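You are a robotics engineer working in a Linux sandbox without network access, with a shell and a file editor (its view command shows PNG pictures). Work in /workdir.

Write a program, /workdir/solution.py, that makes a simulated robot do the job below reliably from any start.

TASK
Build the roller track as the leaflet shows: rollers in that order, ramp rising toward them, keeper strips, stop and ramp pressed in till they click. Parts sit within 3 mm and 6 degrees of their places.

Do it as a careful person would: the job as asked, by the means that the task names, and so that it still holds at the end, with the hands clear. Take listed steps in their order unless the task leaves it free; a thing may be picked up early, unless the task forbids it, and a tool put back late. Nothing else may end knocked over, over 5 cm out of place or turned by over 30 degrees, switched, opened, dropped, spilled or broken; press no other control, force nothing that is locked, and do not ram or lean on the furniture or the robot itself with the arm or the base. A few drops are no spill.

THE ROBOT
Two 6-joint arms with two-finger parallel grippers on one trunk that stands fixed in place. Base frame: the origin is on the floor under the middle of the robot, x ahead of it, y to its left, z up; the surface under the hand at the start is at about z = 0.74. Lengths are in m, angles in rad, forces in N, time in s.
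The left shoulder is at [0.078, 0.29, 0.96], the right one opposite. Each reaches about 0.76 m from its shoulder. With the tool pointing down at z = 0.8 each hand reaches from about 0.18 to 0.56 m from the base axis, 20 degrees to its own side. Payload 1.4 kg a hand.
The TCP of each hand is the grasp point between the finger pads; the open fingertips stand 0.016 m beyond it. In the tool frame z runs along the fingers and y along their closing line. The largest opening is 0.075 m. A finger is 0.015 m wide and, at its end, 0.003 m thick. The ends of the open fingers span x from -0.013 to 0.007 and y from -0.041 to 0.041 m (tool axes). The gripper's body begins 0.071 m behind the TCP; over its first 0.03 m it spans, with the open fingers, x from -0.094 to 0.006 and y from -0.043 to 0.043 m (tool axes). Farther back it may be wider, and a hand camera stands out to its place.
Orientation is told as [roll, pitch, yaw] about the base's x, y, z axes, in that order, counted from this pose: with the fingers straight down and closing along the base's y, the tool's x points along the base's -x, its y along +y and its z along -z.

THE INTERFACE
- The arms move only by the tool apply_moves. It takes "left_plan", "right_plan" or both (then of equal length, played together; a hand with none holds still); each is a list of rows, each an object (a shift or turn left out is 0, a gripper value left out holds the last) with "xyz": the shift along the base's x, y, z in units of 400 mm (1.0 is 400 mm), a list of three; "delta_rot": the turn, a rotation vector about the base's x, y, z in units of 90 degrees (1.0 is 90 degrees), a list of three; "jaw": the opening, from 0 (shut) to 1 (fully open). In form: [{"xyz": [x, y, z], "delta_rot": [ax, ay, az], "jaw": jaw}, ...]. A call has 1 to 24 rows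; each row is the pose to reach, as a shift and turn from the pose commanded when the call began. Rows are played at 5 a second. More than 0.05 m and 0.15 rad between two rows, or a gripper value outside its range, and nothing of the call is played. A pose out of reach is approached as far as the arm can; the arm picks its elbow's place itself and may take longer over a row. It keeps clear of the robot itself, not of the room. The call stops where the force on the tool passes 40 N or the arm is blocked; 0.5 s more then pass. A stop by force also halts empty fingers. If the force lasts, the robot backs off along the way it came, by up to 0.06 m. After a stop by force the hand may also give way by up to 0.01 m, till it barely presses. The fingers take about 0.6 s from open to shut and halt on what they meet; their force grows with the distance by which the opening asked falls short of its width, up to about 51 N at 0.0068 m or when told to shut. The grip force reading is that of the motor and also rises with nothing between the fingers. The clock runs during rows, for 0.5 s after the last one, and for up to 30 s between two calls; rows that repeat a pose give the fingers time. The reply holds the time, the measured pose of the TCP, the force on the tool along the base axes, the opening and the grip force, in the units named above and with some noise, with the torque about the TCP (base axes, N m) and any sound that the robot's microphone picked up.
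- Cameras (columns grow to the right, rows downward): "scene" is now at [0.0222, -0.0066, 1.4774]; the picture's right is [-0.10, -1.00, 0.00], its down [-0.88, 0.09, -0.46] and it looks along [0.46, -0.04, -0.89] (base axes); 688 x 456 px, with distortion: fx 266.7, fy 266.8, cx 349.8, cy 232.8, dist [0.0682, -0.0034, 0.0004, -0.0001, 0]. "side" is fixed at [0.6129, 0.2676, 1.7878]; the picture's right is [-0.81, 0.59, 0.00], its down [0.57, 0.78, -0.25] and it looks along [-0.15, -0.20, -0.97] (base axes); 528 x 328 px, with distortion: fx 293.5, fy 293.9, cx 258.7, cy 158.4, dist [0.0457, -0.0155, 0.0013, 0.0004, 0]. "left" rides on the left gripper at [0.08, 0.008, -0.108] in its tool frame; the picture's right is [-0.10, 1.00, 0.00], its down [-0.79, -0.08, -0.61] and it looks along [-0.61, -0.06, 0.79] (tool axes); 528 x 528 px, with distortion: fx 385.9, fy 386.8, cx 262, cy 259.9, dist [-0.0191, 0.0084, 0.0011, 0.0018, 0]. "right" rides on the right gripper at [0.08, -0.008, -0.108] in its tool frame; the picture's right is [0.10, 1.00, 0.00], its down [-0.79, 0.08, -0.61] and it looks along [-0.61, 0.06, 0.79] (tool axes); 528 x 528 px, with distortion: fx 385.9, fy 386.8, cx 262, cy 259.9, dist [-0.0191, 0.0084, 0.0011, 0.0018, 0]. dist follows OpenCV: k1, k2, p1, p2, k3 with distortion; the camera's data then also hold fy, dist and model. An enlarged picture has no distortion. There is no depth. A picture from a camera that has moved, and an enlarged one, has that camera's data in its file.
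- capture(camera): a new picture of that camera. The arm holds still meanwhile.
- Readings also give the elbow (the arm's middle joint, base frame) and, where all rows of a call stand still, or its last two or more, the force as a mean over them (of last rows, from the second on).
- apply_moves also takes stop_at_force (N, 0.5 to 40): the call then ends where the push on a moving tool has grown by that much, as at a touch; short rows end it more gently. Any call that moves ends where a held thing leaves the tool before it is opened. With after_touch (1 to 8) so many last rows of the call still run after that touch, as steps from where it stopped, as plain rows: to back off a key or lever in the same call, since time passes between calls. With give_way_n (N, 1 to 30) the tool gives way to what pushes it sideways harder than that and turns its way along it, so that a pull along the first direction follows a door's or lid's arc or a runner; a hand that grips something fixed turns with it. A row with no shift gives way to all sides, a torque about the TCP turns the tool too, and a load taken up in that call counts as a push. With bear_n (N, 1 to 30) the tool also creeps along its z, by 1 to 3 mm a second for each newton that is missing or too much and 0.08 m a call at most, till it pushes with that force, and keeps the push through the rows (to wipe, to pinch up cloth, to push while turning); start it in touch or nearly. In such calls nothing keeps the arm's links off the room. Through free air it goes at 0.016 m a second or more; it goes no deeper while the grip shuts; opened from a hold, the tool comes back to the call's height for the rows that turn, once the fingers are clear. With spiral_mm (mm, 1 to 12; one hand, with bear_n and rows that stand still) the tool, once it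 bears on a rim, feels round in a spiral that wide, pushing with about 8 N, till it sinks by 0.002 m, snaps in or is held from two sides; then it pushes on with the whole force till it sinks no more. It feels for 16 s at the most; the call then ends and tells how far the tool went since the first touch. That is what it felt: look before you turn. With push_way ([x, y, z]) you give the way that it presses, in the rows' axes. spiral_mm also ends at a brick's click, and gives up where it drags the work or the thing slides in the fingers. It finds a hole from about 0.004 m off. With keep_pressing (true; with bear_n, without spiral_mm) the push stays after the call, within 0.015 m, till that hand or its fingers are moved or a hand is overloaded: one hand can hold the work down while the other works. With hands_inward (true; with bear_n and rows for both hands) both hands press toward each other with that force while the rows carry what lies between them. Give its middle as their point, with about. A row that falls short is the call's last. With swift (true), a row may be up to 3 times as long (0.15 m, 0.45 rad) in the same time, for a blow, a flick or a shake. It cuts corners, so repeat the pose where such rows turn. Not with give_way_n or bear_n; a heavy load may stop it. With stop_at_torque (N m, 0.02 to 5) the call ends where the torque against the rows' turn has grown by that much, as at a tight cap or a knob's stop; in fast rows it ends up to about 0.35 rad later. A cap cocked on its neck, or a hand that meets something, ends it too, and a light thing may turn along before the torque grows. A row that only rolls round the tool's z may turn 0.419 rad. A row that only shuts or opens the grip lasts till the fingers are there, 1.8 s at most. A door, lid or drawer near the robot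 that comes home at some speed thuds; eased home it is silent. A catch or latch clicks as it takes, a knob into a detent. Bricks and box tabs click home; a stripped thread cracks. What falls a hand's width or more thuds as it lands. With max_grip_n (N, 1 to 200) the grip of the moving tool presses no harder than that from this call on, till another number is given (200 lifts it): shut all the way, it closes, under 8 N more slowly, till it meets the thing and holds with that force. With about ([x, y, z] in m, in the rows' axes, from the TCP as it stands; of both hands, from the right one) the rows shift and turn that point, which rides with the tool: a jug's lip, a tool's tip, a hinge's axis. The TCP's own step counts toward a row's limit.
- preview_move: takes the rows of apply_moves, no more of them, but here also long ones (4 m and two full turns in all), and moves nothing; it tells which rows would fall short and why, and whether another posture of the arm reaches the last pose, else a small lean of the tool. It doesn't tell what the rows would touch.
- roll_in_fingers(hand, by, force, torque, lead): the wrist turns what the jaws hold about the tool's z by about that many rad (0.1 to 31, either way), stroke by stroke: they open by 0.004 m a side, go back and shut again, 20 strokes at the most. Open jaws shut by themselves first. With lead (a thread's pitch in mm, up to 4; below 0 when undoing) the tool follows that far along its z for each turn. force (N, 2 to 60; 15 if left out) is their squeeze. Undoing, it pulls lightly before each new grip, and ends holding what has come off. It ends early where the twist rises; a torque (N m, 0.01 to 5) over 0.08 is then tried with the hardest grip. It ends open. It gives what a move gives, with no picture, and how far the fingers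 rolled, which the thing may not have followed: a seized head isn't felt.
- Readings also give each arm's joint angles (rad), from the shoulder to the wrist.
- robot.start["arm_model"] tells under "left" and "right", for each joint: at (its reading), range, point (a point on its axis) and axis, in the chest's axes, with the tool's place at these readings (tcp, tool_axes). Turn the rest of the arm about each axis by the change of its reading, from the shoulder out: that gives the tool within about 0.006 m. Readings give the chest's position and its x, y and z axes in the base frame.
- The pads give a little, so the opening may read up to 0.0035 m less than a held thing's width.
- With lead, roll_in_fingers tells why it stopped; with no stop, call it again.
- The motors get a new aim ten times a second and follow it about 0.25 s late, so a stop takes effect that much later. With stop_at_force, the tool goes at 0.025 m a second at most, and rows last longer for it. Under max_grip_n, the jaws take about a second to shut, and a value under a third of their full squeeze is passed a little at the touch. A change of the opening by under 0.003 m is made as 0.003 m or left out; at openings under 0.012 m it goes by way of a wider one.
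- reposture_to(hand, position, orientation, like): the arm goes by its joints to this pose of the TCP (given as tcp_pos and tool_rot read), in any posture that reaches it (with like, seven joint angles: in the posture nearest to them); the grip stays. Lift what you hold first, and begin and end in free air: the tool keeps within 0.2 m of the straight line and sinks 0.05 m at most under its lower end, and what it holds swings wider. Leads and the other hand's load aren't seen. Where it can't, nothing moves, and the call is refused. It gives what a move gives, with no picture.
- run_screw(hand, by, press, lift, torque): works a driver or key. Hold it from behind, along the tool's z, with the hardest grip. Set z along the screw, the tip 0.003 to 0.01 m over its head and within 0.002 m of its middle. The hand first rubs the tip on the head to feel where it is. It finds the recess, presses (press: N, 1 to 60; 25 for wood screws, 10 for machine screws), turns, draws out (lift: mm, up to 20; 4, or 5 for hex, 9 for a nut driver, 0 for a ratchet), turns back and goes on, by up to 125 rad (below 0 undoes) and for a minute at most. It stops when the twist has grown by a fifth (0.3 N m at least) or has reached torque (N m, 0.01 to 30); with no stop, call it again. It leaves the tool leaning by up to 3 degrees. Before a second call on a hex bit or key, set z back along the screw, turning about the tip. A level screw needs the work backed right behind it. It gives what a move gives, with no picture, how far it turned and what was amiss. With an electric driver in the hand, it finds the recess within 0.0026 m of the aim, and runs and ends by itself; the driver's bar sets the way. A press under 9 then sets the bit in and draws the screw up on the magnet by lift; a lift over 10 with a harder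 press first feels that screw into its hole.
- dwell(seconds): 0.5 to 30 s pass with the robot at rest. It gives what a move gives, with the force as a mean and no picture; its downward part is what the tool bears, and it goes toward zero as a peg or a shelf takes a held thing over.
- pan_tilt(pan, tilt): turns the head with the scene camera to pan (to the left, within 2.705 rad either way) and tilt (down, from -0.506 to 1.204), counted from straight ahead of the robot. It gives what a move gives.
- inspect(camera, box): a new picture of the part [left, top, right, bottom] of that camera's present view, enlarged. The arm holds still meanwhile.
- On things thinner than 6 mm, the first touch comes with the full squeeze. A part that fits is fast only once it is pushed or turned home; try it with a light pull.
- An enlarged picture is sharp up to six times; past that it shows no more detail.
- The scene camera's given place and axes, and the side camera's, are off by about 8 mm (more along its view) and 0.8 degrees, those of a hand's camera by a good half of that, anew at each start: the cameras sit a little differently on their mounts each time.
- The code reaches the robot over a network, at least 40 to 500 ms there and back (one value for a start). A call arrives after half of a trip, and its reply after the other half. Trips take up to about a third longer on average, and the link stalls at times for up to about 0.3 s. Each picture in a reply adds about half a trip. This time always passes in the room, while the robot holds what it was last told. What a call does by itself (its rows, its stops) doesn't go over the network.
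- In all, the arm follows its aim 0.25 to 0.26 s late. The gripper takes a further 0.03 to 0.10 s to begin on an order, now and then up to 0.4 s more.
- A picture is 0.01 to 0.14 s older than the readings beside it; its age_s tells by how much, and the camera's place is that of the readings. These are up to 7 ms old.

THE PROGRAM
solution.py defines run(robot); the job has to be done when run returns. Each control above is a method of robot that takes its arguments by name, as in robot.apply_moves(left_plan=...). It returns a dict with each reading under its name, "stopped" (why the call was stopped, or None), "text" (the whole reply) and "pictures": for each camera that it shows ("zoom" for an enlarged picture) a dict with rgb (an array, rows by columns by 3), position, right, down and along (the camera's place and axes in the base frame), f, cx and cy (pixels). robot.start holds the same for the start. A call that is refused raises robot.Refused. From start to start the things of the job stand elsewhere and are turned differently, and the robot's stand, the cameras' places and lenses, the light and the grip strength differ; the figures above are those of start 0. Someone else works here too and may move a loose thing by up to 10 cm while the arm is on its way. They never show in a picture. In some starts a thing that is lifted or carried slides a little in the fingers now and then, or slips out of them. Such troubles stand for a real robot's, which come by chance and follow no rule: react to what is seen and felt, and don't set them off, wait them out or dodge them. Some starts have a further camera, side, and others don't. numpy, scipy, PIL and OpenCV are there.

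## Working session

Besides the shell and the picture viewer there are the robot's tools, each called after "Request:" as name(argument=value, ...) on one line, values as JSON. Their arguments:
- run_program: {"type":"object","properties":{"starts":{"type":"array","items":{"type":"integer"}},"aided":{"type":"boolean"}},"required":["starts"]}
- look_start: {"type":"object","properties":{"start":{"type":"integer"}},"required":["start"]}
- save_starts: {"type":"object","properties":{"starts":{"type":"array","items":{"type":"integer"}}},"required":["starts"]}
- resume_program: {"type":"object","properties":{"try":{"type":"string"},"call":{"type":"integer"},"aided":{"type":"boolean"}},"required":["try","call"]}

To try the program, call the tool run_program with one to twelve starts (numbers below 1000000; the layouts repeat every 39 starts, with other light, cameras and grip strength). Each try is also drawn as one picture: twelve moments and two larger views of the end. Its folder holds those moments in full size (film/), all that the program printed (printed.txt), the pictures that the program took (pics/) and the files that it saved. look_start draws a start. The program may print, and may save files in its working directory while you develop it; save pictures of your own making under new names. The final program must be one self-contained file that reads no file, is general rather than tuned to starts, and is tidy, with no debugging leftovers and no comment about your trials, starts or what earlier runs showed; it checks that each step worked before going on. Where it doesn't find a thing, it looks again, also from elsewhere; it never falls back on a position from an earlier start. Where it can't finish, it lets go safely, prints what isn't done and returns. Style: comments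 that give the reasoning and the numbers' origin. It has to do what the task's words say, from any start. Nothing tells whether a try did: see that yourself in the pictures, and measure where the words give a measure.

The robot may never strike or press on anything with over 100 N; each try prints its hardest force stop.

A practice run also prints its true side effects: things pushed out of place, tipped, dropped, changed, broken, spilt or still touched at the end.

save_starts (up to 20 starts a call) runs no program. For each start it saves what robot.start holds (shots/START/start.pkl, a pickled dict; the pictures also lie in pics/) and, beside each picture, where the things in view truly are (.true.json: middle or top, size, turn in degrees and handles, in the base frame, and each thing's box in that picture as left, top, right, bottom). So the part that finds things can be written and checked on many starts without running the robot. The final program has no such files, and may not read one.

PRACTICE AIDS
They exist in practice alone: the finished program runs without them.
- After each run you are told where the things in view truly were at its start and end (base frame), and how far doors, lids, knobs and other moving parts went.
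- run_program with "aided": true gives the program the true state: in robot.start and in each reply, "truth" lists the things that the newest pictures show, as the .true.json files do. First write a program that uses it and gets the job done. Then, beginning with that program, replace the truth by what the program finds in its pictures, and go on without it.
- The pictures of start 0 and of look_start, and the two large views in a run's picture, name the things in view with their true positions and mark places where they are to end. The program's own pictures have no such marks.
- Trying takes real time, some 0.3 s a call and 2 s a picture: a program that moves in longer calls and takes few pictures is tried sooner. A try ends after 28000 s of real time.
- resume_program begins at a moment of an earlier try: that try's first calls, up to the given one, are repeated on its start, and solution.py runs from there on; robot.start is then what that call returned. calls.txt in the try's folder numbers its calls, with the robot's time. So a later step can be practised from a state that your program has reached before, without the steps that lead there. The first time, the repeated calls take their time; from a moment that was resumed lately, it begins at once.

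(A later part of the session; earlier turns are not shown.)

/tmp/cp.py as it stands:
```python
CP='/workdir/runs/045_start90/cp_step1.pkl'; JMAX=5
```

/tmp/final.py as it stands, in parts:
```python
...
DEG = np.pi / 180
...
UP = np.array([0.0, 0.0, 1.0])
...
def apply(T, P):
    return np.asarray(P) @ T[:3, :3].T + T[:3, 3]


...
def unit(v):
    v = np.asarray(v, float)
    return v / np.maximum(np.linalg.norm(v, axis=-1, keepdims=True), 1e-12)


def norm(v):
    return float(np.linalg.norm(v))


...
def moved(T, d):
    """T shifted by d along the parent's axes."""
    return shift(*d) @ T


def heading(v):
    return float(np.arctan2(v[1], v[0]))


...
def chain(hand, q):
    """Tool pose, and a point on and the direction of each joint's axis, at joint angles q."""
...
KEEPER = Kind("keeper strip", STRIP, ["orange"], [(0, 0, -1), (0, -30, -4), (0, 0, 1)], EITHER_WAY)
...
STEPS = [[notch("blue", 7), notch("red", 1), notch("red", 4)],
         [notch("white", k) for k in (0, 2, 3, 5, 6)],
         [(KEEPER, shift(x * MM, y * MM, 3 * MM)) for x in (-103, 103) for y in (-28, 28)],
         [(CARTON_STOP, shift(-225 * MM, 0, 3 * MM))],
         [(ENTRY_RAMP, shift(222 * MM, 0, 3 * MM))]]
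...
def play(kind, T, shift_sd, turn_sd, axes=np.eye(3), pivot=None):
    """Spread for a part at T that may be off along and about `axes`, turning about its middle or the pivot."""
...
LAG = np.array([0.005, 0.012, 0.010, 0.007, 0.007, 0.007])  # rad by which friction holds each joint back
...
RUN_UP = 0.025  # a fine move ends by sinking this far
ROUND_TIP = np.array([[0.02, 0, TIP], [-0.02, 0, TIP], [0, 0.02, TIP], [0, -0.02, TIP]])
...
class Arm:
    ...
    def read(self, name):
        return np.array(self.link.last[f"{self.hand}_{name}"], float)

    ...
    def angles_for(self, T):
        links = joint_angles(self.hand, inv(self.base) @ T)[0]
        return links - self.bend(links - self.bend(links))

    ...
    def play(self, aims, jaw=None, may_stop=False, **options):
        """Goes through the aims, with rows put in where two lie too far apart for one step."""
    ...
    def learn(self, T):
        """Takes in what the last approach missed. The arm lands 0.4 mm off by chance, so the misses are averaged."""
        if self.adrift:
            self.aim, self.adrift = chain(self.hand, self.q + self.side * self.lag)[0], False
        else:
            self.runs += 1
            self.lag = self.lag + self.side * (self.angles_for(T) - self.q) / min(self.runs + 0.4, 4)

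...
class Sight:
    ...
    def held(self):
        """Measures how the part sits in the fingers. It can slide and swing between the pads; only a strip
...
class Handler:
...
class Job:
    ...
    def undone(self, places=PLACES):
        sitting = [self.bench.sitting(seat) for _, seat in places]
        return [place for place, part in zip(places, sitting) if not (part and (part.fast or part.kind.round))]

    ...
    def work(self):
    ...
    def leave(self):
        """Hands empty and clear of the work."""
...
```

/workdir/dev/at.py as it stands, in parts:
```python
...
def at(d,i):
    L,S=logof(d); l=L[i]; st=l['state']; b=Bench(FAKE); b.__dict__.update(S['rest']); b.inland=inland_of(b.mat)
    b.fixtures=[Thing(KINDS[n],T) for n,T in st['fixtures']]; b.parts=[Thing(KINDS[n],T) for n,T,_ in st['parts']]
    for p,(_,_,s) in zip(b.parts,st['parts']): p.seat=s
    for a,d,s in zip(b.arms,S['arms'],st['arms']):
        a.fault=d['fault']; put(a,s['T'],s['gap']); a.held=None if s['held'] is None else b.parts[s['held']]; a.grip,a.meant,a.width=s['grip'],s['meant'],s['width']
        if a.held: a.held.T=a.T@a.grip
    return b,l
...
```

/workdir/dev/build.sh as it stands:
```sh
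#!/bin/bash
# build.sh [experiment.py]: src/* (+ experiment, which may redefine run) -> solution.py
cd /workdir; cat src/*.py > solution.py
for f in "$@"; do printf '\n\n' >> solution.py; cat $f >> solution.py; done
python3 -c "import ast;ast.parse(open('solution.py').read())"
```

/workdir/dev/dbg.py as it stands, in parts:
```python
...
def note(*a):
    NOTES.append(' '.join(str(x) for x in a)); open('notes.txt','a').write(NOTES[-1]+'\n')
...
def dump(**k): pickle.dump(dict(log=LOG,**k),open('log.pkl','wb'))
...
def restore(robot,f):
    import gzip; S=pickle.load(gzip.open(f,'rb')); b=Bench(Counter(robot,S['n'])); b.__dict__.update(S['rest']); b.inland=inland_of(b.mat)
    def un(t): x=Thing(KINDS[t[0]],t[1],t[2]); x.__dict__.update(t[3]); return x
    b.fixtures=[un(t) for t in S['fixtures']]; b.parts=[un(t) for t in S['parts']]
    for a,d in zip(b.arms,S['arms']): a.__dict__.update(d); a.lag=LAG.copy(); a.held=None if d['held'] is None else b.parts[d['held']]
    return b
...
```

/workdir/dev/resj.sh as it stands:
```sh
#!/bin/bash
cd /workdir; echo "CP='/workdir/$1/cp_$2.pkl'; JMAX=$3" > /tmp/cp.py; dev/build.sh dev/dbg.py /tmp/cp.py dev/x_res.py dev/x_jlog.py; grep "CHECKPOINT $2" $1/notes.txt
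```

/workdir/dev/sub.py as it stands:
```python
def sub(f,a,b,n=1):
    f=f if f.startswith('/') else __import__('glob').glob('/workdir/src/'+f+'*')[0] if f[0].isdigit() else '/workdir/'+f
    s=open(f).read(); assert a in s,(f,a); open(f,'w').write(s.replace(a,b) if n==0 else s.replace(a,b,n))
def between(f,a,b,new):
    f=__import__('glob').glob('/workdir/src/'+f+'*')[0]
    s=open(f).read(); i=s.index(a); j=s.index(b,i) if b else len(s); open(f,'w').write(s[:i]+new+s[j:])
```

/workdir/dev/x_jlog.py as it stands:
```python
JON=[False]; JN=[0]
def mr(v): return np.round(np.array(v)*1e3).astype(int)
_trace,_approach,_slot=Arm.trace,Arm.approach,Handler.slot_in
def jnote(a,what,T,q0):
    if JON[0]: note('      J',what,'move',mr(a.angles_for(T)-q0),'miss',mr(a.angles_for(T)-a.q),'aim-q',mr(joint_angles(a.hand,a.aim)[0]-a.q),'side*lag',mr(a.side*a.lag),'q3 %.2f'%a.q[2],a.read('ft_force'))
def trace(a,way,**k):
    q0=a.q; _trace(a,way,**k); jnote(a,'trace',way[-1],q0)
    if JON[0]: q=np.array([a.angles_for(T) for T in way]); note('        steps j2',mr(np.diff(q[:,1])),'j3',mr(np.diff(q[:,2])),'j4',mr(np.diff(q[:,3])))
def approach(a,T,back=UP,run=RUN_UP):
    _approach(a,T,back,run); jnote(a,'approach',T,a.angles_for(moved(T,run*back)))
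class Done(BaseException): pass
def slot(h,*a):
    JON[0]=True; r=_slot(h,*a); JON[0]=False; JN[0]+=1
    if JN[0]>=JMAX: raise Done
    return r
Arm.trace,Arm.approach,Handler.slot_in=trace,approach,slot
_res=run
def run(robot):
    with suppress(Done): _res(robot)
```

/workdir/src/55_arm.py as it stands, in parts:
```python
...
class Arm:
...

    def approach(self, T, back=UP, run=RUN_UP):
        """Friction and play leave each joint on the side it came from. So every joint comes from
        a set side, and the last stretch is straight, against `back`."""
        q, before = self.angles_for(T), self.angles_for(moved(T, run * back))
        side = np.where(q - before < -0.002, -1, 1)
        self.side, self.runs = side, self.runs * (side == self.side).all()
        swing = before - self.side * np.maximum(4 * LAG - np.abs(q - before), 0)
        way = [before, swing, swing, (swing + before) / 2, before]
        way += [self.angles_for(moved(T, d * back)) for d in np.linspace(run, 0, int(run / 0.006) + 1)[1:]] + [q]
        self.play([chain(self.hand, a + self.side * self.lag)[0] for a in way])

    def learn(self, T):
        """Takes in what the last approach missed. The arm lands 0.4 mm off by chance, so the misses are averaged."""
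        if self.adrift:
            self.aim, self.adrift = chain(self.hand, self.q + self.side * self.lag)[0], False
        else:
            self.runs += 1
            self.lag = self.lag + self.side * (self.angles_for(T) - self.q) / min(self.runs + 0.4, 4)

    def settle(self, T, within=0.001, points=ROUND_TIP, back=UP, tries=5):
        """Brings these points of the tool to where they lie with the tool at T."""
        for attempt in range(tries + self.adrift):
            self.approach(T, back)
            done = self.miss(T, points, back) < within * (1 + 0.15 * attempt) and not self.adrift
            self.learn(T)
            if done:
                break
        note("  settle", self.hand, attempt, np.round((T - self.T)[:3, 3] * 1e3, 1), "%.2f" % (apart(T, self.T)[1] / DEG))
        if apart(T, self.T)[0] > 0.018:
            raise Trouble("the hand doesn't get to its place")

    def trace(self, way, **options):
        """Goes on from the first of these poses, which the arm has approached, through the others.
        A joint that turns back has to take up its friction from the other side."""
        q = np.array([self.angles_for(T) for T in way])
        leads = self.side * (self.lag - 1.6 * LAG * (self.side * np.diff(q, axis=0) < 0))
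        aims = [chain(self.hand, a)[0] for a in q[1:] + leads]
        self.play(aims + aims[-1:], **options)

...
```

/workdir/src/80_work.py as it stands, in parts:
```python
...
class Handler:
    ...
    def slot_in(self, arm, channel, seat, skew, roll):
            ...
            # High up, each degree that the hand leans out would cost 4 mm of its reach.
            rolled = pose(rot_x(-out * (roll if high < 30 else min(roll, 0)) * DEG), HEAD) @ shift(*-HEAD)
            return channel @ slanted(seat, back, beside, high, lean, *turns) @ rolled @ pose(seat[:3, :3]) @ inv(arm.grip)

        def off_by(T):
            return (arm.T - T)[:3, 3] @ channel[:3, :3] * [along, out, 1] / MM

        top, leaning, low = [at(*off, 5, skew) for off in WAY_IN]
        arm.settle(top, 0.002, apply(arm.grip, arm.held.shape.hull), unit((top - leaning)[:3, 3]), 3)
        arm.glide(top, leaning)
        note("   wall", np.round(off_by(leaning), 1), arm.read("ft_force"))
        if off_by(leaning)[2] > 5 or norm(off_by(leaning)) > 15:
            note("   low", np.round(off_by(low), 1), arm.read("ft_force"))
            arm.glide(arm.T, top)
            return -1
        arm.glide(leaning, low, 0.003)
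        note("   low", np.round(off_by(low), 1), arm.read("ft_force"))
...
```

```bash
cd /workdir && grep -E '^      J|steps|wall|low|slide|level|settle' runs/046_start90/notes.txt | sed 's/  */ /g; s/\[ /[/g' | tail -n +4 | cut -c1-200 | head -70
```

```text
 J approach move [-5 54 5 -59 0 -5] miss [1 -1 -3 0 2 4] aim-q [-5 13 5 -8 10 -5] side*lag [-6 13 7 -8 9 -9] q3 1.37 [-1.2 0. -0.3]
 settle left 0 [0.8 -0.3 1.1] 0.29
 J trace move [-2 47 45 -128 14 -2] miss [1 -8 9 -9 -4 0] aim-q [-4 4 14 -17 6 -6] side*lag [-5 13 5 -8 10 -6] q3 1.41 [-1.1 0.2 0.2]
 steps j2 [7 7 8 8 8 9] j3 [9 9 8 8 7 7] j4 [-22 -22 -21 -21 -21 -21]
 wall [1.3 0.1 -1.4] [-1.1 0.2 0.2]
 J trace move [1 6 21 -36 -4 0] miss [-3 -3 11 -13 -3 0] aim-q [-1 9 17 -21 7 5] side*lag [-5 13 5 -8 10 -6] q3 1.42 [1.2 -0.5 1.4]
 steps j2 [5 5 5] j3 [4 4 4] j4 [-9 -9 -9]
 low [-1. 0. 1.2] [1.2 -0.5 1.4]
 J trace move [7 2 1 -8 -4 -7] miss [1 2 1 -5 -1 0] aim-q [4 15 -10 -2 -2 -6] side*lag [-5 13 5 -8 10 -6] q3 1.42 [-2.7 1.8 0.2]
 steps j2 [2 2 2] j3 [-3 -3 -3] j4 [2 2 2]
 slide 5 [0.7 0.4 1.2] [-2.7 1.8 0.2]
 J trace move [9 7 -8 -2 0 9] miss [2 7 -8 1 -8 1] aim-q [4 20 -18 4 2 6] side*lag [-5 13 5 -8 10 -6] q3 1.42 [-2.2 1.3 -0.3]
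 steps j2 [2 2] j3 [-5 -5] j4 [2 2]
 slide 1 [2.3 0.4 1.4] [-2.2 1.3 -0.3]
 J trace move [10 12 -17 5 -7 9] miss [5 5 -10 0 -13 5] aim-q [7 18 -20 3 -3 10] side*lag [-5 13 5 -8 10 -6] q3 1.41 [-2.4 1.5 -0.1]
 steps j2 [2 2 2] j3 [-3 -3 -3] j4 [1 1 1]
 slide -3 [4.9 0.8 0.3] [-2.4 1.5 -0.1]
 J trace move [-45 26 -3 -18 -111 -37] miss [6 8 -2 -9 -10 4] aim-q [1 21 4 -17 -11 -2] side*lag [-5 13 5 -8 10 -6] q3 1.41 [-0.9 0.2 2.4]
 steps j2 [3 4 4 5 5] j3 [2 2 1 1 0] j4 [-4 -4 -4 -3 -3]
 level [4.6 -0.2 3.2] [-0.9 0.2 2.4]
 J trace move [0 -4 7 -5 -10 -2] miss [3 -1 6 -5 -11 0] aim-q [-2 -7 11 -2 -12 -6] side*lag [-5 13 5 -8 10 -6] q3 1.41 [2.9 -1. -0.3]
 steps j2 [-12] j3 [9] j4 [4]
 settle left 0 [-0.7 1.5 -1.4] 0.44
 settle left 1 [0.1 -0.7 -0.1] 0.27
 settle right 0 [3. -0. 4.4] 0.84
 settle right 1 [-0.2 0.6 0.6] 0.39
 settle right 1 [1. -0.2 1.8] 0.13
 J approach move [5 -35 160 -127 1 6] miss [0 -9 -3 3 5 4] aim-q [4 -21 -3 -4 5 10] side*lag [4 -12 0 -7 -1 6] q3 1.01 [4.1 -0.1 -0.5]
 J approach move [5 -35 160 -127 1 6] miss [0 -8 16 -14 2 2] aim-q [4 -26 13 -18 5 11] side*lag [4 -19 -3 -5 3 9] q3 0.99 [3.4 1.2 -0.2]
 settle right 1 [-0.2 -0.2 -0.4] 0.30
 J trace move [3 13 102 -90 -10 10] miss [-2 13 2 0 -8 1] aim-q [2 10 7 -10 -15 11] side*lag [4 -22 4 -10 4 10] q3 1.09 [1.5 -0.5 0.2]
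 steps j2 [2 3 3 4 4 4] j3 [16 16 15 14 13 13] j4 [-13 -13 -13 -13 -12 -12]
 wall [-0.7 2.4 6.7] [1.5 -0.5 0.2]
 low [-0.7 2.4 15.7] [1.5 -0.5 0.2]
 J trace move [-5 -7 -84 76 3 -7] miss [1 7 -4 5 -1 -5] aim-q [-3 -15 -16 6 3 -6] side*lag [4 -22 4 -10 4 10] q3 1.01 [-0.3 0.7 -1.1]
 steps j2 [-2 -2 -1 -1 0] j3 [-15 -16 -17 -18 -18] j4 [15 15 15 16 16]
 settle right 1 [0.3 0. 1.2] 0.27
 J approach move [6 -21 134 -115 1 6] miss [0 -5 -9 7 4 1] aim-q [5 -19 -7 -1 7 9] side*lag [5 -15 1 -8 3 8] q3 1.15 [3.1 0.1 0. ]
 J approach move [6 -21 134 -115 1 6] miss [3 -15 20 -11 0 5] aim-q [8 -33 15 -14 6 14] side*lag [5 -18 -5 -3 6 9] q3 1.12 [4.1 1.2 -0.9]
 J approach move [6 -21 134 -115 1 6] miss [-2 -4 10 -8 1 -2] aim-q [4 -28 13 -15 7 9] side*lag [6 -24 3 -7 6 11] q3 1.13 [3.7 1. -0.4]
 settle right 2 [0.1 -1.2 -0.6] 0.17
 J trace move [1 22 85 -79 -10 7] miss [-1 17 -14 10 -5 -5] aim-q [4 11 -8 0 -10 5] side*lag [5 -25 6 -10 6 10] q3 1.23 [-2.4 -1.6 0.4]
 steps j2 [3 4 4 5 5 5] j3 [14 13 13 12 12 11] j4 [-12 -12 -12 -12 -12 -11]
 wall [0.1 0.1 4.3] [-2.4 -1.6 0.4]
 J trace move [-1 28 2 -18 -5 -5] miss [-3 20 -8 7 -8 -6] aim-q [2 14 -2 -3 -1 4] side*lag [5 -25 6 -10 6 10] q3 1.24 [0.6 -0.2 0.5]
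 steps j2 [4 4 4] j3 [6 5 5] j4 [-9 -9 -9]
 low [-1. 1.4 7.4] [0.6 -0.2 0.5]
 J trace move [-7 -17 -100 106 3 -15] miss [1 2 7 -5 -4 -5] aim-q [-2 -23 -2 -3 2 -6] side*lag [5 -25 6 -10 6 10] q3 1.14 [-0.3 0.3 -0.5]
 steps j2 [-4 -4 -3 -3 -2 -2] j3 [-15 -16 -16 -17 -18 -19] j4 [17 17 17 18 18 18]
 settle right 1 [0.7 0.2 3.1] 0.25
 J approach move [5 -33 156 -125 1 6] miss [-1 -5 -1 -1 -1 -2] aim-q [3 -20 0 -6 0 7] side*lag [4 -15 1 -5 1 10] q3 1.03 [3.8 1.2 -1.4]
 settle right 0 [1.3 0.1 2.9] 0.49
 J trace move [2 16 85 -77 -13 5] miss [0 11 -10 14 -4 3] aim-q [3 12 -10 8 -14 11] side*lag [4 -18 0 -6 1 8] q3 1.12 [1.1 0.4 0. ]
 steps j2 [2 3 3 4 4 5] j3 [16 15 15 14 13 13] j4 [-13 -13 -13 -13 -12 -12]
 wall [-0.3 2. 2.5] [1.1 0.4 0. ]
 J trace move [0 21 8 -14 -4 3] miss [-1 13 -1 4 -4 -4] aim-q [2 14 -1 -2 -3 4] side*lag [4 -18 0 -6 1 8] q3 1.13 [0.6 0.3 0.7]
 steps j2 [2 3 3 3] j3 [5 4 4 4] j4 [-7 -7 -7 -7]
 low [-0.8 2.1 5.6] [0.6 0.3 0.7]
 J trace move [8 22 -18 6 -2 11] miss [0 6 13 -10 -2 6] aim-q [3 7 -3 -5 -1 14] side*lag [4 -18 0 -6 1 8] q3 1.10 [-3.6 -1.3 -0.9]
 steps j2 [3 3 3] j3 [-6 -6 -6] j4 [1 1 1]
 slide 5 [-0.8 2.5 6.1] [-3.6 -1.3 -0.9]
 J trace move [7 12 2 -7 -1 14] miss [1 8 8 -9 0 6] aim-q [4 9 -8 -4 0 14] side*lag [4 -18 0 -6 1 8] q3 1.09 [-2.9 -1.2 -0.2]
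 steps j2 [2 2 2] j3 [-4 -4 -4] j4 [1 1 1]
 slide 1 [-0.2 1.7 5.8] [-2.9 -1.2 -0.2]
 J trace move [8 15 -4 -6 0 14] miss [0 9 10 -8 -1 5] aim-q [3 10 -6 -3 -1 13] side*lag [4 -18 0 -6 1 8] q3 1.08 [-4.3 -1. 0.3]
 steps j2 [3 3] j3 [-6 -6] j4 [1 1]
 slide -3 [-0.7 2.3 6.7] [-4.3 -1. 0.3]
 J trace move [7 15 -2 -5 0 13] miss [3 6 20 -14 0 1] aim-q [6 7 4 -9 1 9] side*lag [4 -18 0 -6 1 8] q3 1.06 [1.7 -0.5 -1. ]
 steps j2 [2 2 2] j3 [-4 -4 -4] j4 [1 1 1]
 slide -7 [-0.1 3.5 7.7] [1.7 -0.5 -1. ]
```

```bash
cd /workdir && cp -r src dev/old/src_ctx13 && cat > /tmp/e.py <<'E'
exec(open('/workdir/dev/sub.py').read())
between('55','    def approach(self, T, back=UP','    def learn(','''    def approach(self, T, back=UP, run=RUN_UP, onward=None):
        """Friction and play leave each joint on the side it came from. So every joint comes from a set side:
        the last stretch is straight, against `back`, or else it is in line with the move to the pose `onward`."""
        q, shares = self.angles_for(T), np.linspace(1, 0, int(run / 0.006) + 1)
        if onward is None:
            stretch = [self.angles_for(moved(T, share * run * back)) for share in shares]
        else:
            stretch = list(q + np.outer(0.6 * shares, q - self.angles_for(onward)))
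        before = stretch[0]
        side = np.where(q - before < -0.002, -1, 1)
        self.side, self.runs = side, self.runs * (side == self.side).all()
        swing = before - self.side * np.maximum(4 * LAG - np.abs(q - before), 0)
        way = [before, swing, swing, (swing + before) / 2] + stretch + [q]
        self.play([chain(self.hand, a + self.side * self.lag)[0] for a in way])

''')
sub('55','''points=ROUND_TIP, back=UP, tries=5):''','''points=ROUND_TIP, back=UP, tries=5, onward=None):''')
sub('55','''            self.approach(T, back)
''','''            self.approach(T, back, onward=onward)
''')
sub('55','''        leads = self.side * (self.lag - 1.6 * LAG * (self.side * np.diff(q, axis=0) < 0))''','''        leads = self.side * np.where(self.side * np.diff(q, axis=0) < 0, -0.8 * LAG, self.lag)''')
sub('80','''apply(arm.grip, arm.held.shape.hull), unit((top - leaning)[:3, 3]), 3)''','''apply(arm.grip, arm.held.shape.hull), tries=3, onward=leaning)''')
sub('dev/x_jlog.py','''def approach(a,T,back=UP,run=RUN_UP):
    _approach(a,T,back,run); jnote(a,'approach',T,a.angles_for(moved(T,run*back)))''','''def approach(a,T,back=UP,run=RUN_UP,onward=None):
    _approach(a,T,back,run,onward); jnote(a,'approach',T,a.angles_for(moved(T,run*back)) if onward is None else 1.6*a.angles_for(T)-0.6*a.angles_for(onward))''')
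E
python3 /tmp/e.py; cat > dev/x_multi.py <<'E'
# resume from whichever checkpoint matches the robot's time
import glob,gzip
def run(robot):
    t0=time.time(); job=Job(robot)
    CP=min(CPS,key=lambda c:abs(c[1]-robot.start['time_s']))[0]; note('from',CP)
    job.bench=restore(robot,CP); job.handler=Handler(job.bench)
    if STOP_AFTER is not None: del STEPS[STOP_AFTER+1:]
    try: job.work(); job.leave(); print([k.name for k,_ in job.undone()])
    except Exception: note(traceback.format_exc()); print('CRASH')
    finally: print('troubles',sum(n.startswith('TROUBLE') for n in NOTES),'real %.0f cpu %.0f'%(time.time()-t0,time.process_time())); dump()
E
cat > dev/resm.sh <<'E'
#!/bin/bash
# resm.sh tag stop_after dirs... : one resume build for several tries
cd /workdir; tag=$1; echo "STOP_AFTER=$2; JMAX=999; CPS=[" > /tmp/cp.py; shift; shift
for d in "$@"; do l=$(grep "CHECKPOINT $tag" $d/notes.txt | head -1); echo "('/workdir/$d/cp_$tag.pkl',$(echo $l | awk '{print $6}'))," >> /tmp/cp.py; echo $d $l; done; echo "]" >> /tmp/cp.py
dev/build.sh dev/dbg.py /tmp/cp.py dev/x_multi.py dev/x_jlog.py
E
chmod +x dev/resm.sh; grep -n "^STEPS" src/*; dev/resm.sh step1 2 runs/045_start{90,87,107,85}
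```

```text
src/40_things.py:68:STEPS = [[notch("blue", 7), notch("red", 1), notch("red", 4)],
runs/045_start90 CHECKPOINT step1 call 375 t 790.4
runs/045_start87 CHECKPOINT step1 call 367 t 657.7
runs/045_start107 CHECKPOINT step1 call 385 t 802.5
runs/045_start85 CHECKPOINT step1 call 395 t 737.1
```

Request:
resume_program(try="045_start90", call=375, aided=true)

```text
start 90: the program ran to its end; ended at 1270 s after 216 calls; force stops 0; side effects: none; picture: runs/047_start90/film.png
truly, at the start (base frame, m): track channel middle [0.503, 0.041, 0.756], turned 87.0 degrees; plain roller middle [0.406, 0.385, 0.763], turned 0.0 degrees; brake roller middle [0.472, -0.285, 0.763], turned 0.0 degrees; plain roller middle [0.537, 0.385, 0.763], turned 0.0 degrees; plain roller middle [0.604, 0.385, 0.763], turned 0.0 degrees; brake roller middle [0.603, -0.285, 0.763], turned 0.0 degrees; plain roller middle [0.537, -0.285, 0.763], turned 0.0 degrees; plain roller middle [0.405, -0.285, 0.763], turned 0.0 degrees; entry roller middle [0.471, 0.385, 0.763], turned 0.0 degrees; keeper strip middle [0.591, 0.185, 0.763], turned -90.0 degrees; keeper strip middle [0.639, 0.185, 0.763], turned -90.0 degrees; keeper strip middle [0.593, -0.052, 0.764], turned -84.0 degrees; keeper strip middle [0.358, -0.089, 0.745], turned -79.0 degrees; carton stop middle [0.698, -0.011, 0.751], turned 25.0 degrees; entry ramp middle [0.373, 0.074, 0.755], turned 50.0 degrees
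truly, at the end (base frame, m): track channel middle [0.503, 0.041, 0.756], turned 87.0 degrees; plain roller middle [0.508, 0.118, 0.765], turned -93.0 degrees; brake roller middle [0.496, -0.088, 0.765], turned 87.0 degrees; plain roller middle [0.51, 0.171, 0.765], turned 87.0 degrees; plain roller middle [0.502, 0.015, 0.765], turned -92.0 degrees; brake roller middle [0.504, 0.067, 0.765], turned 87.0 degrees; plain roller middle [0.499, -0.037, 0.765], turned 86.0 degrees; plain roller middle [0.494, -0.141, 0.765], turned 87.0 degrees; entry roller middle [0.513, 0.222, 0.765], turned 87.0 degrees; keeper strip middle [0.481, 0.146, 0.762], turned -93.0 degrees; keeper strip middle [0.537, 0.143, 0.762], turned -93.0 degrees; keeper strip middle [0.526, -0.064, 0.762], turned -93.0 degrees; keeper strip middle [0.47, -0.061, 0.762], turned 87.0 degrees; carton stop middle [0.698, -0.011, 0.751], turned 25.0 degrees; entry ramp middle [0.373, 0.074, 0.755], turned 50.0 degrees
['stop', 'ramp']
troubles 0 real 285 cpu 45
```

Request:
resume_program(try="045_start107", call=385, aided=true)

```text
start 107: the program ran to its end; ended at 1340 s after 248 calls; force stops 0; side effects: none; picture: runs/048_start107/film.png
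truly, at the start (base frame, m): track channel middle [0.492, -0.151, 0.756], turned -83.0 degrees; plain roller middle [0.406, 0.235, 0.763], turned 0.0 degrees; brake roller middle [0.472, -0.435, 0.763], turned 0.0 degrees; plain roller middle [0.537, 0.235, 0.763], turned 0.0 degrees; plain roller middle [0.604, 0.235, 0.763], turned 0.0 degrees; brake roller middle [0.603, -0.435, 0.763], turned 0.0 degrees; plain roller middle [0.537, -0.435, 0.763], turned 0.0 degrees; plain roller middle [0.405, -0.435, 0.763], turned 0.0 degrees; entry roller middle [0.471, 0.235, 0.763], turned 0.0 degrees; keeper strip middle [0.309, 0.126, 0.745], turned -100.0 degrees; keeper strip middle [0.539, 0.183, 0.747], turned -176.0 degrees; keeper strip middle [0.59, -0.235, 0.763], turned -90.0 degrees; keeper strip middle [0.638, -0.235, 0.763], turned -90.0 degrees; carton stop middle [0.33, -0.292, 0.751], turned 177.0 degrees; entry ramp middle [0.598, -0.097, 0.755], turned -176.0 degrees
truly, at the end (base frame, m): track channel middle [0.491, -0.15, 0.756], turned -83.0 degrees; plain roller middle [0.467, 0.03, 0.765], turned -82.0 degrees; brake roller middle [0.494, -0.176, 0.765], turned -83.0 degrees; plain roller middle [0.48, -0.073, 0.765], turned -82.0 degrees; plain roller middle [0.5, -0.228, 0.765], turned -83.0 degrees; brake roller middle [0.474, -0.022, 0.765], turned 97.0 degrees; plain roller middle [0.507, -0.279, 0.765], turned -83.0 degrees; plain roller middle [0.487, -0.124, 0.765], turned -83.0 degrees; entry roller middle [0.513, -0.331, 0.765], turned -83.0 degrees; keeper strip middle [0.45, -0.051, 0.762], turned 97.0 degrees; keeper strip middle [0.505, -0.044, 0.762], turned 97.0 degrees; keeper strip middle [0.532, -0.25, 0.762], turned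 97.0 degrees; keeper strip middle [0.476, -0.257, 0.762], turned -83.0 degrees; carton stop middle [0.33, -0.292, 0.751], turned 177.0 degrees; entry ramp middle [0.598, -0.097, 0.755], turned -176.0 degrees
['stop', 'ramp']
troubles 1 real 344 cpu 61
```

Request:
resume_program(try="045_start87", call=367, aided=true)

```text
start 87: the program ran to its end; ended at 1361 s after 360 calls; force stops 0; side effects: none; picture: runs/049_start87/film.png
truly, at the start (base frame, m): track channel middle [0.502, -0.183, 0.756], turned 92.0 degrees; plain roller middle [0.406, 0.185, 0.763], turned 0.0 degrees; brake roller middle [0.472, -0.485, 0.763], turned 0.0 degrees; plain roller middle [0.537, 0.185, 0.763], turned 0.0 degrees; plain roller middle [0.604, 0.185, 0.763], turned 0.0 degrees; brake roller middle [0.603, -0.485, 0.763], turned 0.0 degrees; plain roller middle [0.537, -0.485, 0.763], turned 0.0 degrees; plain roller middle [0.405, -0.485, 0.763], turned 0.0 degrees; entry roller middle [0.471, 0.185, 0.763], turned 0.0 degrees; keeper strip middle [0.375, -0.093, 0.745], turned -125.0 degrees; keeper strip middle [0.524, 0.121, 0.745], turned -4.0 degrees; keeper strip middle [0.59, -0.285, 0.763], turned -90.0 degrees; keeper strip middle [0.714, -0.378, 0.745], turned -81.0 degrees; carton stop middle [0.307, -0.472, 0.751], turned -54.0 degrees; entry ramp middle [0.442, 0.276, 0.755], turned 114.0 degrees
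truly, at the end (base frame, m): track channel middle [0.501, -0.183, 0.756], turned 92.0 degrees; plain roller middle [0.506, -0.365, 0.765], turned 91.0 degrees; brake roller middle [0.505, -0.313, 0.765], turned 92.0 degrees; plain roller middle [0.497, -0.053, 0.765], turned -88.0 degrees; plain roller middle [0.499, -0.105, 0.765], turned -88.0 degrees; brake roller middle [0.501, -0.157, 0.765], turned 91.0 degrees; plain roller middle [0.502, -0.209, 0.765], turned 92.0 degrees; plain roller middle [0.503, -0.261, 0.765], turned 91.0 degrees; entry roller middle [0.496, -0.001, 0.765], turned -88.0 degrees; keeper strip middle [0.476, -0.287, 0.762], turned 92.0 degrees; keeper strip middle [0.532, -0.286, 0.762], turned 92.0 degrees; keeper strip middle [0.471, -0.08, 0.762], turned 92.0 degrees; keeper strip middle [0.527, -0.078, 0.762], turned 92.0 degrees; carton stop middle [0.307, -0.472, 0.751], turned -54.0 degrees; entry ramp middle [0.442, 0.276, 0.755], turned 114.0 degrees
['stop', 'ramp']
troubles 2 real 469 cpu 97
```

```bash
cd /workdir && for d in runs/047_start90 runs/048_start107 runs/049_start87; do echo == $d; grep -E '^   (wall|low|slide|level)|^TROUBLE|^pressed|^inserted' $d/notes.txt | sed 's/  */ /g; s/\[ /[/g' | cut -c1-90 | tr '\n' '|' | sed 's/| wall/\n wall/g'; echo; done
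```

```text
== runs/047_start90
 wall [-0.1 0.5 -0.7] [-1.9 0.9 0.5]| low [-1.7 -0.2 4.1] [0.3 0.4 1. ]| slide 5 [1. -0.8 1.7] [-0.7 0.8 -0.3]| slide 1 [3.4 -0.2 0.2] [-2.1 1.7 -0.1]| slide -3 [5.7 -0.3 0.6] [-3.1 3. 0.2]| level [4.6 -0.4 4.2] [0.1 1.3 2.3]|inserted 1 0|pressed True 0.4 [([0.481, 0.146, 0.762], -93.0, 0)]
 wall [0.8 2.1 0.5] [-0.4 -0.8 -0.1]| low [1. 2.2 2.2] [-1.2 -0.6 0.3]| slide 5 [2.1 1.7 -0.8] [3.3 0.1 -0.9]| slide 1 [4. 1. -0.5] [-2.6 -2.4 -0.5]| slide -3 [4.1 0.3 -0.8] [-2.2 -1.3 -0.4]| slide -7 [5.2 0.4 -0.5] [-2.4 -1.9 1.1]| level [3.2 1.7 3. ] [2. -1.1 1.3]|inserted 1 0|pressed True -1.0 [([0.526, -0.064, 0.762], -93.0, 0)]
 wall [-0.3 0.9 -1.2] [-2.7 0.8 0.5]| low [0.4 0.9 1.1] [-0.5 0.3 0.7]| slide 5 [1.3 0.8 1.6] [0.9 0.8 0.6]| slide 1 [-0.4 0.4 -1. ] [-2.7 0.6 0.4]| slide -3 [1.3 0.1 -1.1] [-2.8 3.2 1.1]| slide -7 [4.9 -0. -1. ] [-2.6 2. 2.1]| level [3.5 1.3 4.7] [-0.1 1.6 7.3]|inserted 1 0|pressed True -2.3 [([0.537, 0.143, 0.762], -93.0, 0)]
 wall [1. -0.9 -0.5] [-0.4 0.3 0.8]| low [-0.2 0.7 -0.7] [0.6 -0.5 2.2]| slide 5 [1.6 0.9 -1. ] [-2.6 -0.5 -0.7]| slide 1 [1.8 0.3 -1. ] [-0.6 -0.9 0.6]| slide -3 [3.2 0.6 -0.6] [-2.8 -2.8 0.4]| slide -7 [6.2 1. 0.2] [-2.8 -2.6 0.1]| level [5.2 -0.3 1.2] [-0.4 -0.4 4.1]|inserted 1 0|pressed True 0.2 [([0.47, -0.061, 0.762], 87.0, 0)]|
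== runs/048_start107
 wall [-1. 0.9 0.4] [1.5 -0.5 0. ]| low [-1.4 0.7 1.5] [0. -1.4 1.3]| slide 5 [1.2 1. 1.2] [2.7 -0.8 -0.1]| slide 1 [1.4 0.8 1.1] [2.2 0.1 -0.6]| slide -3 [1.6 0.8 1.1] [1.3 -0.8 -0.8]| slide -7 [3.3 -0. -1.4] [0.2 -1.3 -1.1]| slide -11 [7. -0.3 -1.3] [3.4 -3.3 1.1]| level [4.2 1.1 4.7] [3.8 -0.4 1. ]|inserted 1 0|pressed True 0.4 [([0.532, -0.25, 0.762], 97.0, 0)]
 wall [-1.2 1.7 0.4] [0.6 -0.4 0.2]| low [-1.1 1.6 1.2] [-0.2 0.3 1.1]| slide 5 [0.2 1.1 0.3] [-1.7 -0.1 -0.1]| slide 1 [0.5 1.5 -0.1] [1.7 -0.1 -0.6]| slide -3 [2.2 1.4 -0.5] [1.5 -0.7 -0.9]| slide -7 [5.6 1.4 -0.6] [1.2 -1. -0.8]| level [4. 1.6 5.4] [-2.3 -1.4 4.1]|inserted 1 0|pressed True 0.6 [([0.476, -0.257, 0.762], -83.0, 0)]|TROUBLE the fingers met something beside the keeper strip
 wall [-1.3 1.2 -1.2] [0.3 0.7 0. ]| low [0. 1.5 -0.2] [0. 0.3 0.8]| slide 5 [-0. 0.1 -3.1] [-0.7 -0.1 -0.4]| slide 1 [1.1 0.1 -4.1] [2.1 2.3 -0.8]| slide -3 [3.3 0.1 -3.9] [2.6 2.7 -1. ]| slide -7 [6.6 -0.3 -3.8] [1.4 2.7 -0.9]| level [3.9 0.6 0.8] [-2.4 -1. 0.3]|inserted 1 0|pressed True -0.2 [([0.45, -0.051, 0.762], 97.0, 0)]
 wall [0.7 1.8 2.1] [1.1 -0.3 0.1]| low [-0.2 1.5 2.3] [0.9 -0.6 0.3]| slide 5 [0.4 1.7 0.8] [-4.2 -1. -0.2]| slide 1 [1.2 1.6 1.5] [2.8 0.2 -0.3]| slide -3 [1.9 1.5 0.4] [3. 1.8 -0.1]| slide -7 [5.3 1.8 0.1] [3. 2.3 -0.9]| level [4.5 1.2 2.7] [2.2 0.7 0.8]|inserted 1 0|pressed True 0.0 [([0.505, -0.044, 0.762], 97.0, 0)]|
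== runs/049_start87
 wall [-1. 1.6 0.7] [-0.4 0.6 0.1]| low [0.8 2.5 2.6] [0.1 0.4 1.5]| slide 5 [0.6 0.1 -0. ] [1.3 1.9 -0.7]| slide 1 [2.6 0.3 -1.5] [2.6 2.6 -0.5]| slide -3 [3.7 0.3 -1.7] [2.3 1.7 -0.1]| slide -7 [5.3 0.5 -1.2] [1.5 2.8 -0.4]| level [4.1 1.2 5.5] [-2.1 -1.9 1.8]|inserted 1 0|pressed True -0.5 [([0.471, -0.08, 0.762], 92.0, 0)]|TROUBLE the fingers met something beside the keeper strip
 wall [1.7 2.1 0.6] [-0.3 -0.3 -0.2]| low [-0.3 1.9 2. ] [0.5 -0.3 1.6]| slide 5 [0.4 1.5 0.4] [0.5 0.8 -1.1]| slide 1 [1.5 1.2 0.5] [-3.7 -1.2 -1. ]| slide -3 [1.4 1.2 1. ] [-3.2 -1.2 0.2]| slide -7 [4.7 1. 1.4] [-1.9 -2.3 1. ]| level [3.8 0.8 4.6] [-3.4 -0.7 0.4]|inserted 1 0|pressed True -0.3 [([0.476, -0.287, 0.762], 92.0, 0)]
 wall [-0.7 1.6 0.9] [0.3 -0.8 0.6]| low [-1.8 1.6 1.6] [0.5 -0.6 0.8]| slide 5 [-0.9 0.6 1.9] [0.6 -0.3 -0.2]| slide 1 [-0.5 0.5 2.3] [0.8 -0.3 -0.7]| slide -3 [-0.5 0.5 2.2] [0.3 0.1 0. ]| slide -7 [2.9 0.6 2.4] [-1.2 -0.9 -0.4]| slide -11 [6.2 0.8 1.4] [-2. -2.2 0.4]| level [4.7 2.1 5.5] [1.8 0.5 0.6]|inserted 1 0|pressed True -0.9 [([0.532, -0.286, 0.762], 92.0, 0)]|TROUBLE the fingers missed the keeper strip
 wall [0.1 1.1 -1.4] [-5.3 -0.6 0.4]| low [0.2 1.8 1.5] [0.8 -0.3 1.3]| slide 5 [0.9 1.8 1.2] [-1. 2. 1.1]| slide 1 [1. 1.9 0.8] [2.6 1.6 0.3]| slide -3 [3.9 1.7 0.8] [3.5 1.6 -0.2]| slide -7 [5.7 1.8 0.7] [4.2 1.8 0.5]| level [4.9 1.4 6.6] [1.9 1.6 4.5]|inserted 1 0|pressed True -1.4 [([0.527, -0.078, 0.762], 92.0, 0)]|
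```

```bash
cd /workdir; python3 - <<'E'
exec(open('/workdir/dev/at.py').read())
L=pickle.load(open('/workdir/runs/045_start107/log.pkl','rb'))['log']
for i in range(108,150):
    l=L[i]
    its=[T for n,T in l.get('items',[]) if n=='keeper strip']
    tr=[t for t in l['truth'] or [] if t['name']=='keeper strip' and t['tilt']>3]
    if not tr or not its: continue
    T=min(its,key=lambda T:norm(apply(T,KEEPER.middle)-tr[0]['centre']))
    print(i,l['tag'],tr[0]['centre'],tr[0]['yaw'],tr[0]['tilt'],'|',np.round(apply(T,KEEPER.middle),3),'%.0f %.0f'%(heading(T[:3,0])/DEG,np.arccos(T[2,2])/DEG))
E
grep -E '^ loose|pulled' runs/045_start107/notes.txt | tail -60 | head -24 | cut -c1-150; cat src/45_survey.py | sed -n '/^def grounded/,$p'
```

```text
108 loose [0.513, -0.035, 0.759] 97.0 12 | [ 0.519 -0.042  0.762] 98 2
109 view [0.513, -0.035, 0.759] 97.0 12 | [ 0.527 -0.029  0.745] -82 82
110 loose [0.521, -0.033, 0.752] 97.0 55 | [ 0.53  -0.027  0.745] -79 77
111 view [0.521, -0.029, 0.752] 97.0 54 | [ 0.525 -0.024  0.745] -82 82
112 loose [0.521, -0.029, 0.752] 97.0 54 | [ 0.525 -0.024  0.745] 98 82
113 loose [0.521, -0.028, 0.752] 97.0 55 | [ 0.527 -0.024  0.745] -82 82
114 view [0.521, -0.028, 0.752] 97.0 55 | [ 0.525 -0.023  0.745] -82 82
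115 loose [0.521, -0.028, 0.752] 97.0 55 | [ 0.522 -0.024  0.745] -83 82
116 view [0.521, -0.028, 0.752] 97.0 54 | [ 0.526 -0.023  0.754] -82 61
117 loose [0.521, -0.028, 0.752] 97.0 54 | [ 0.526 -0.023  0.754] -80 62
118 view [0.521, -0.029, 0.752] 97.0 55 | [ 0.525 -0.023  0.756] -82 61
119 loose [0.521, -0.029, 0.752] 97.0 55 | [ 0.525 -0.023  0.756] -83 58
120 view [0.521, -0.029, 0.752] 97.0 55 | [ 0.526 -0.023  0.753] -82 61
121 loose [0.521, -0.029, 0.752] 97.0 55 | [ 0.526 -0.025  0.754] -82 62
122 view [0.52, -0.026, 0.752] 97.0 54 | [ 0.525 -0.021  0.745] -82 82
123 loose [0.52, -0.026, 0.752] 97.0 55 | [ 0.524 -0.021  0.745] 97 82
124 loose [0.52, -0.026, 0.752] 97.0 55 | [ 0.523 -0.014  0.745] -83 82
125 view [0.521, -0.027, 0.752] 97.0 54 | [ 0.525 -0.022  0.745] -82 82
126 loose [0.521, -0.027, 0.752] 97.0 54 | [ 0.524 -0.023  0.745] -83 82
127 view [0.521, -0.028, 0.752] 97.0 54 | [ 0.525 -0.023  0.745] -82 82
128 loose [0.521, -0.028, 0.752] 97.0 55 | [ 0.524 -0.026  0.745] -84 82
129 view [0.521, -0.028, 0.752] 97.0 54 | [ 0.525 -0.023  0.745] -82 83
130 loose [0.521, -0.028, 0.752] 97.0 54 | [ 0.526 -0.032  0.744] -95 82
131 view [0.521, -0.028, 0.752] 97.0 54 | [ 0.526 -0.021  0.745] -82 82
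132 loose [0.521, -0.027, 0.752] 97.0 55 | [ 0.523 -0.024  0.747] -86 83
133 view [0.521, -0.027, 0.752] 97.0 55 | [ 0.525 -0.021  0.756] -83 61
134 loose [0.521, -0.027, 0.752] 97.0 55 | [ 0.524 -0.022  0.756] -82 55
135 view [0.521, -0.027, 0.752] 97.0 55 | [ 0.526 -0.022  0.745] -82 83
136 loose [0.521, -0.027, 0.752] 97.0 55 | [ 0.519 -0.024  0.745] 96 82
137 view [0.514, -0.032, 0.752] 98.0 55 | [ 0.519 -0.027  0.745] -81 83
138 loose [0.514, -0.032, 0.752] 98.0 55 | [ 0.519 -0.027  0.745] 99 82
139 view [0.514, -0.037, 0.752] 98.0 55 | [ 0.51  -0.033  0.759] 99 0
140 loose [0.514, -0.037, 0.752] 98.0 55 | [ 0.504 -0.04   0.759] 99 179
141 view [0.514, -0.037, 0.752] 98.0 55 | [ 0.52  -0.031  0.754] -82 61
142 loose [0.514, -0.037, 0.752] 98.0 55 | [ 0.519 -0.031  0.754] -82 61
143 view [0.514, -0.032, 0.752] 98.0 54 | [ 0.519 -0.027  0.754] -82 61
144 loose [0.514, -0.032, 0.752] 98.0 54 | [ 0.518 -0.027  0.755] -81 61
145 view [0.511, -0.013, 0.752] 98.0 54 | [ 0.518 -0.007  0.753] -81 56
146 loose [0.511, -0.013, 0.752] 98.0 54 | [ 0.519 -0.008  0.753] -81 55
147 view [0.511, -0.012, 0.752] 98.0 54 | [ 0.516 -0.005  0.745] -81 82
148 loose [0.511, -0.012, 0.752] 98.0 54 | [ 0.515 -0.     0.745] -81 82
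149 view [0.511, -0.011, 0.752] 98.0 54 | [ 0.515 -0.005  0.745] -81 82
   pulled [65. 69. -9.] [-4.2 -0.7  1.6]
   pulled [68. 70. -8.] [-5.5 -1.   2.3]
 loose keeper strip [0.65 0.22 0.61 0.64] 0.65 [-0.3  3.2 -0.5] [0.7 0.1 0.2] up 32.2
   pulled [ 62.  67. -11.] [-4.2  0.1  1.2]
   pulled [ 75.  82. -11.] [-3.2  1.4  1.9]
 loose keeper strip [0.82 0.53 0.82 0.55] 0.82 [ 1.  -0.6  0.5] [-0.8 -1.8  0.6] up 28.2
   pulled [25. 64. -7.] [-3.7 -4.   1.8]
 loose keeper strip [-1.    0.16 -1.   -1.    0.15] 0.15 [ -0.3   1.2 179. ] [-1.3 -0.2  0. ] up 7.6
 loose keeper strip [0.66 0.64 0.75 0.76] 0.76 [-0.5  0.  -0.3] [-1.9  6.3 -0.1] up 7.6
   pulled [ 49. -55.  -5.] [-7.8  0.   3.1]
   pulled [ 52. -60.  -4.] [-8.7  0.7  3.1]
   pulled [ 57. -64.  -3.] [-8.2  0.2  4.7]
 loose keeper strip [0.57 0.36 0.61 0.47 0.61] 0.61 [-0.3  0.  -0.9] [-1.4 -1.  -0.4] up 7.6
   pulled [ 46. -20.  -5.] [-12.5  -1.    8. ]
   pulled [ 48. -21.  -5.] [-11.9   0.5   9.2]
   pulled [ 47. -23.  -5.] [-12.7   1.    9.9]
 loose keeper strip [0.53 0.42 0.56 0.43 0.59] 0.59 [-0.6 -0.  -1.2] [-0.7 -2.6 -0.3] up 7.6
   pulled [ 46. -20.  -6.] [-12.9  -1.6   8. ]
   pulled [ 47. -20.  -6.] [-15.2  -0.4   8.5]
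   pulled [ 47. -22.  -1.] [-12.3   2.    9.3]
 loose keeper strip [0.48 0.37 0.56 0.64 0.59] 0.59 [-10.   -0.  -12.5] [ 1.1 -9.2 -0.9] up 7.6
   pulled [ 35. -10.   0.] [-12.    1.4  11.1]
   pulled [ 35. -12.   0.] [-12.7   2.   11.9]
   pulled [ 35. -12.   0.] [-12.1   3.7  10.5]
```

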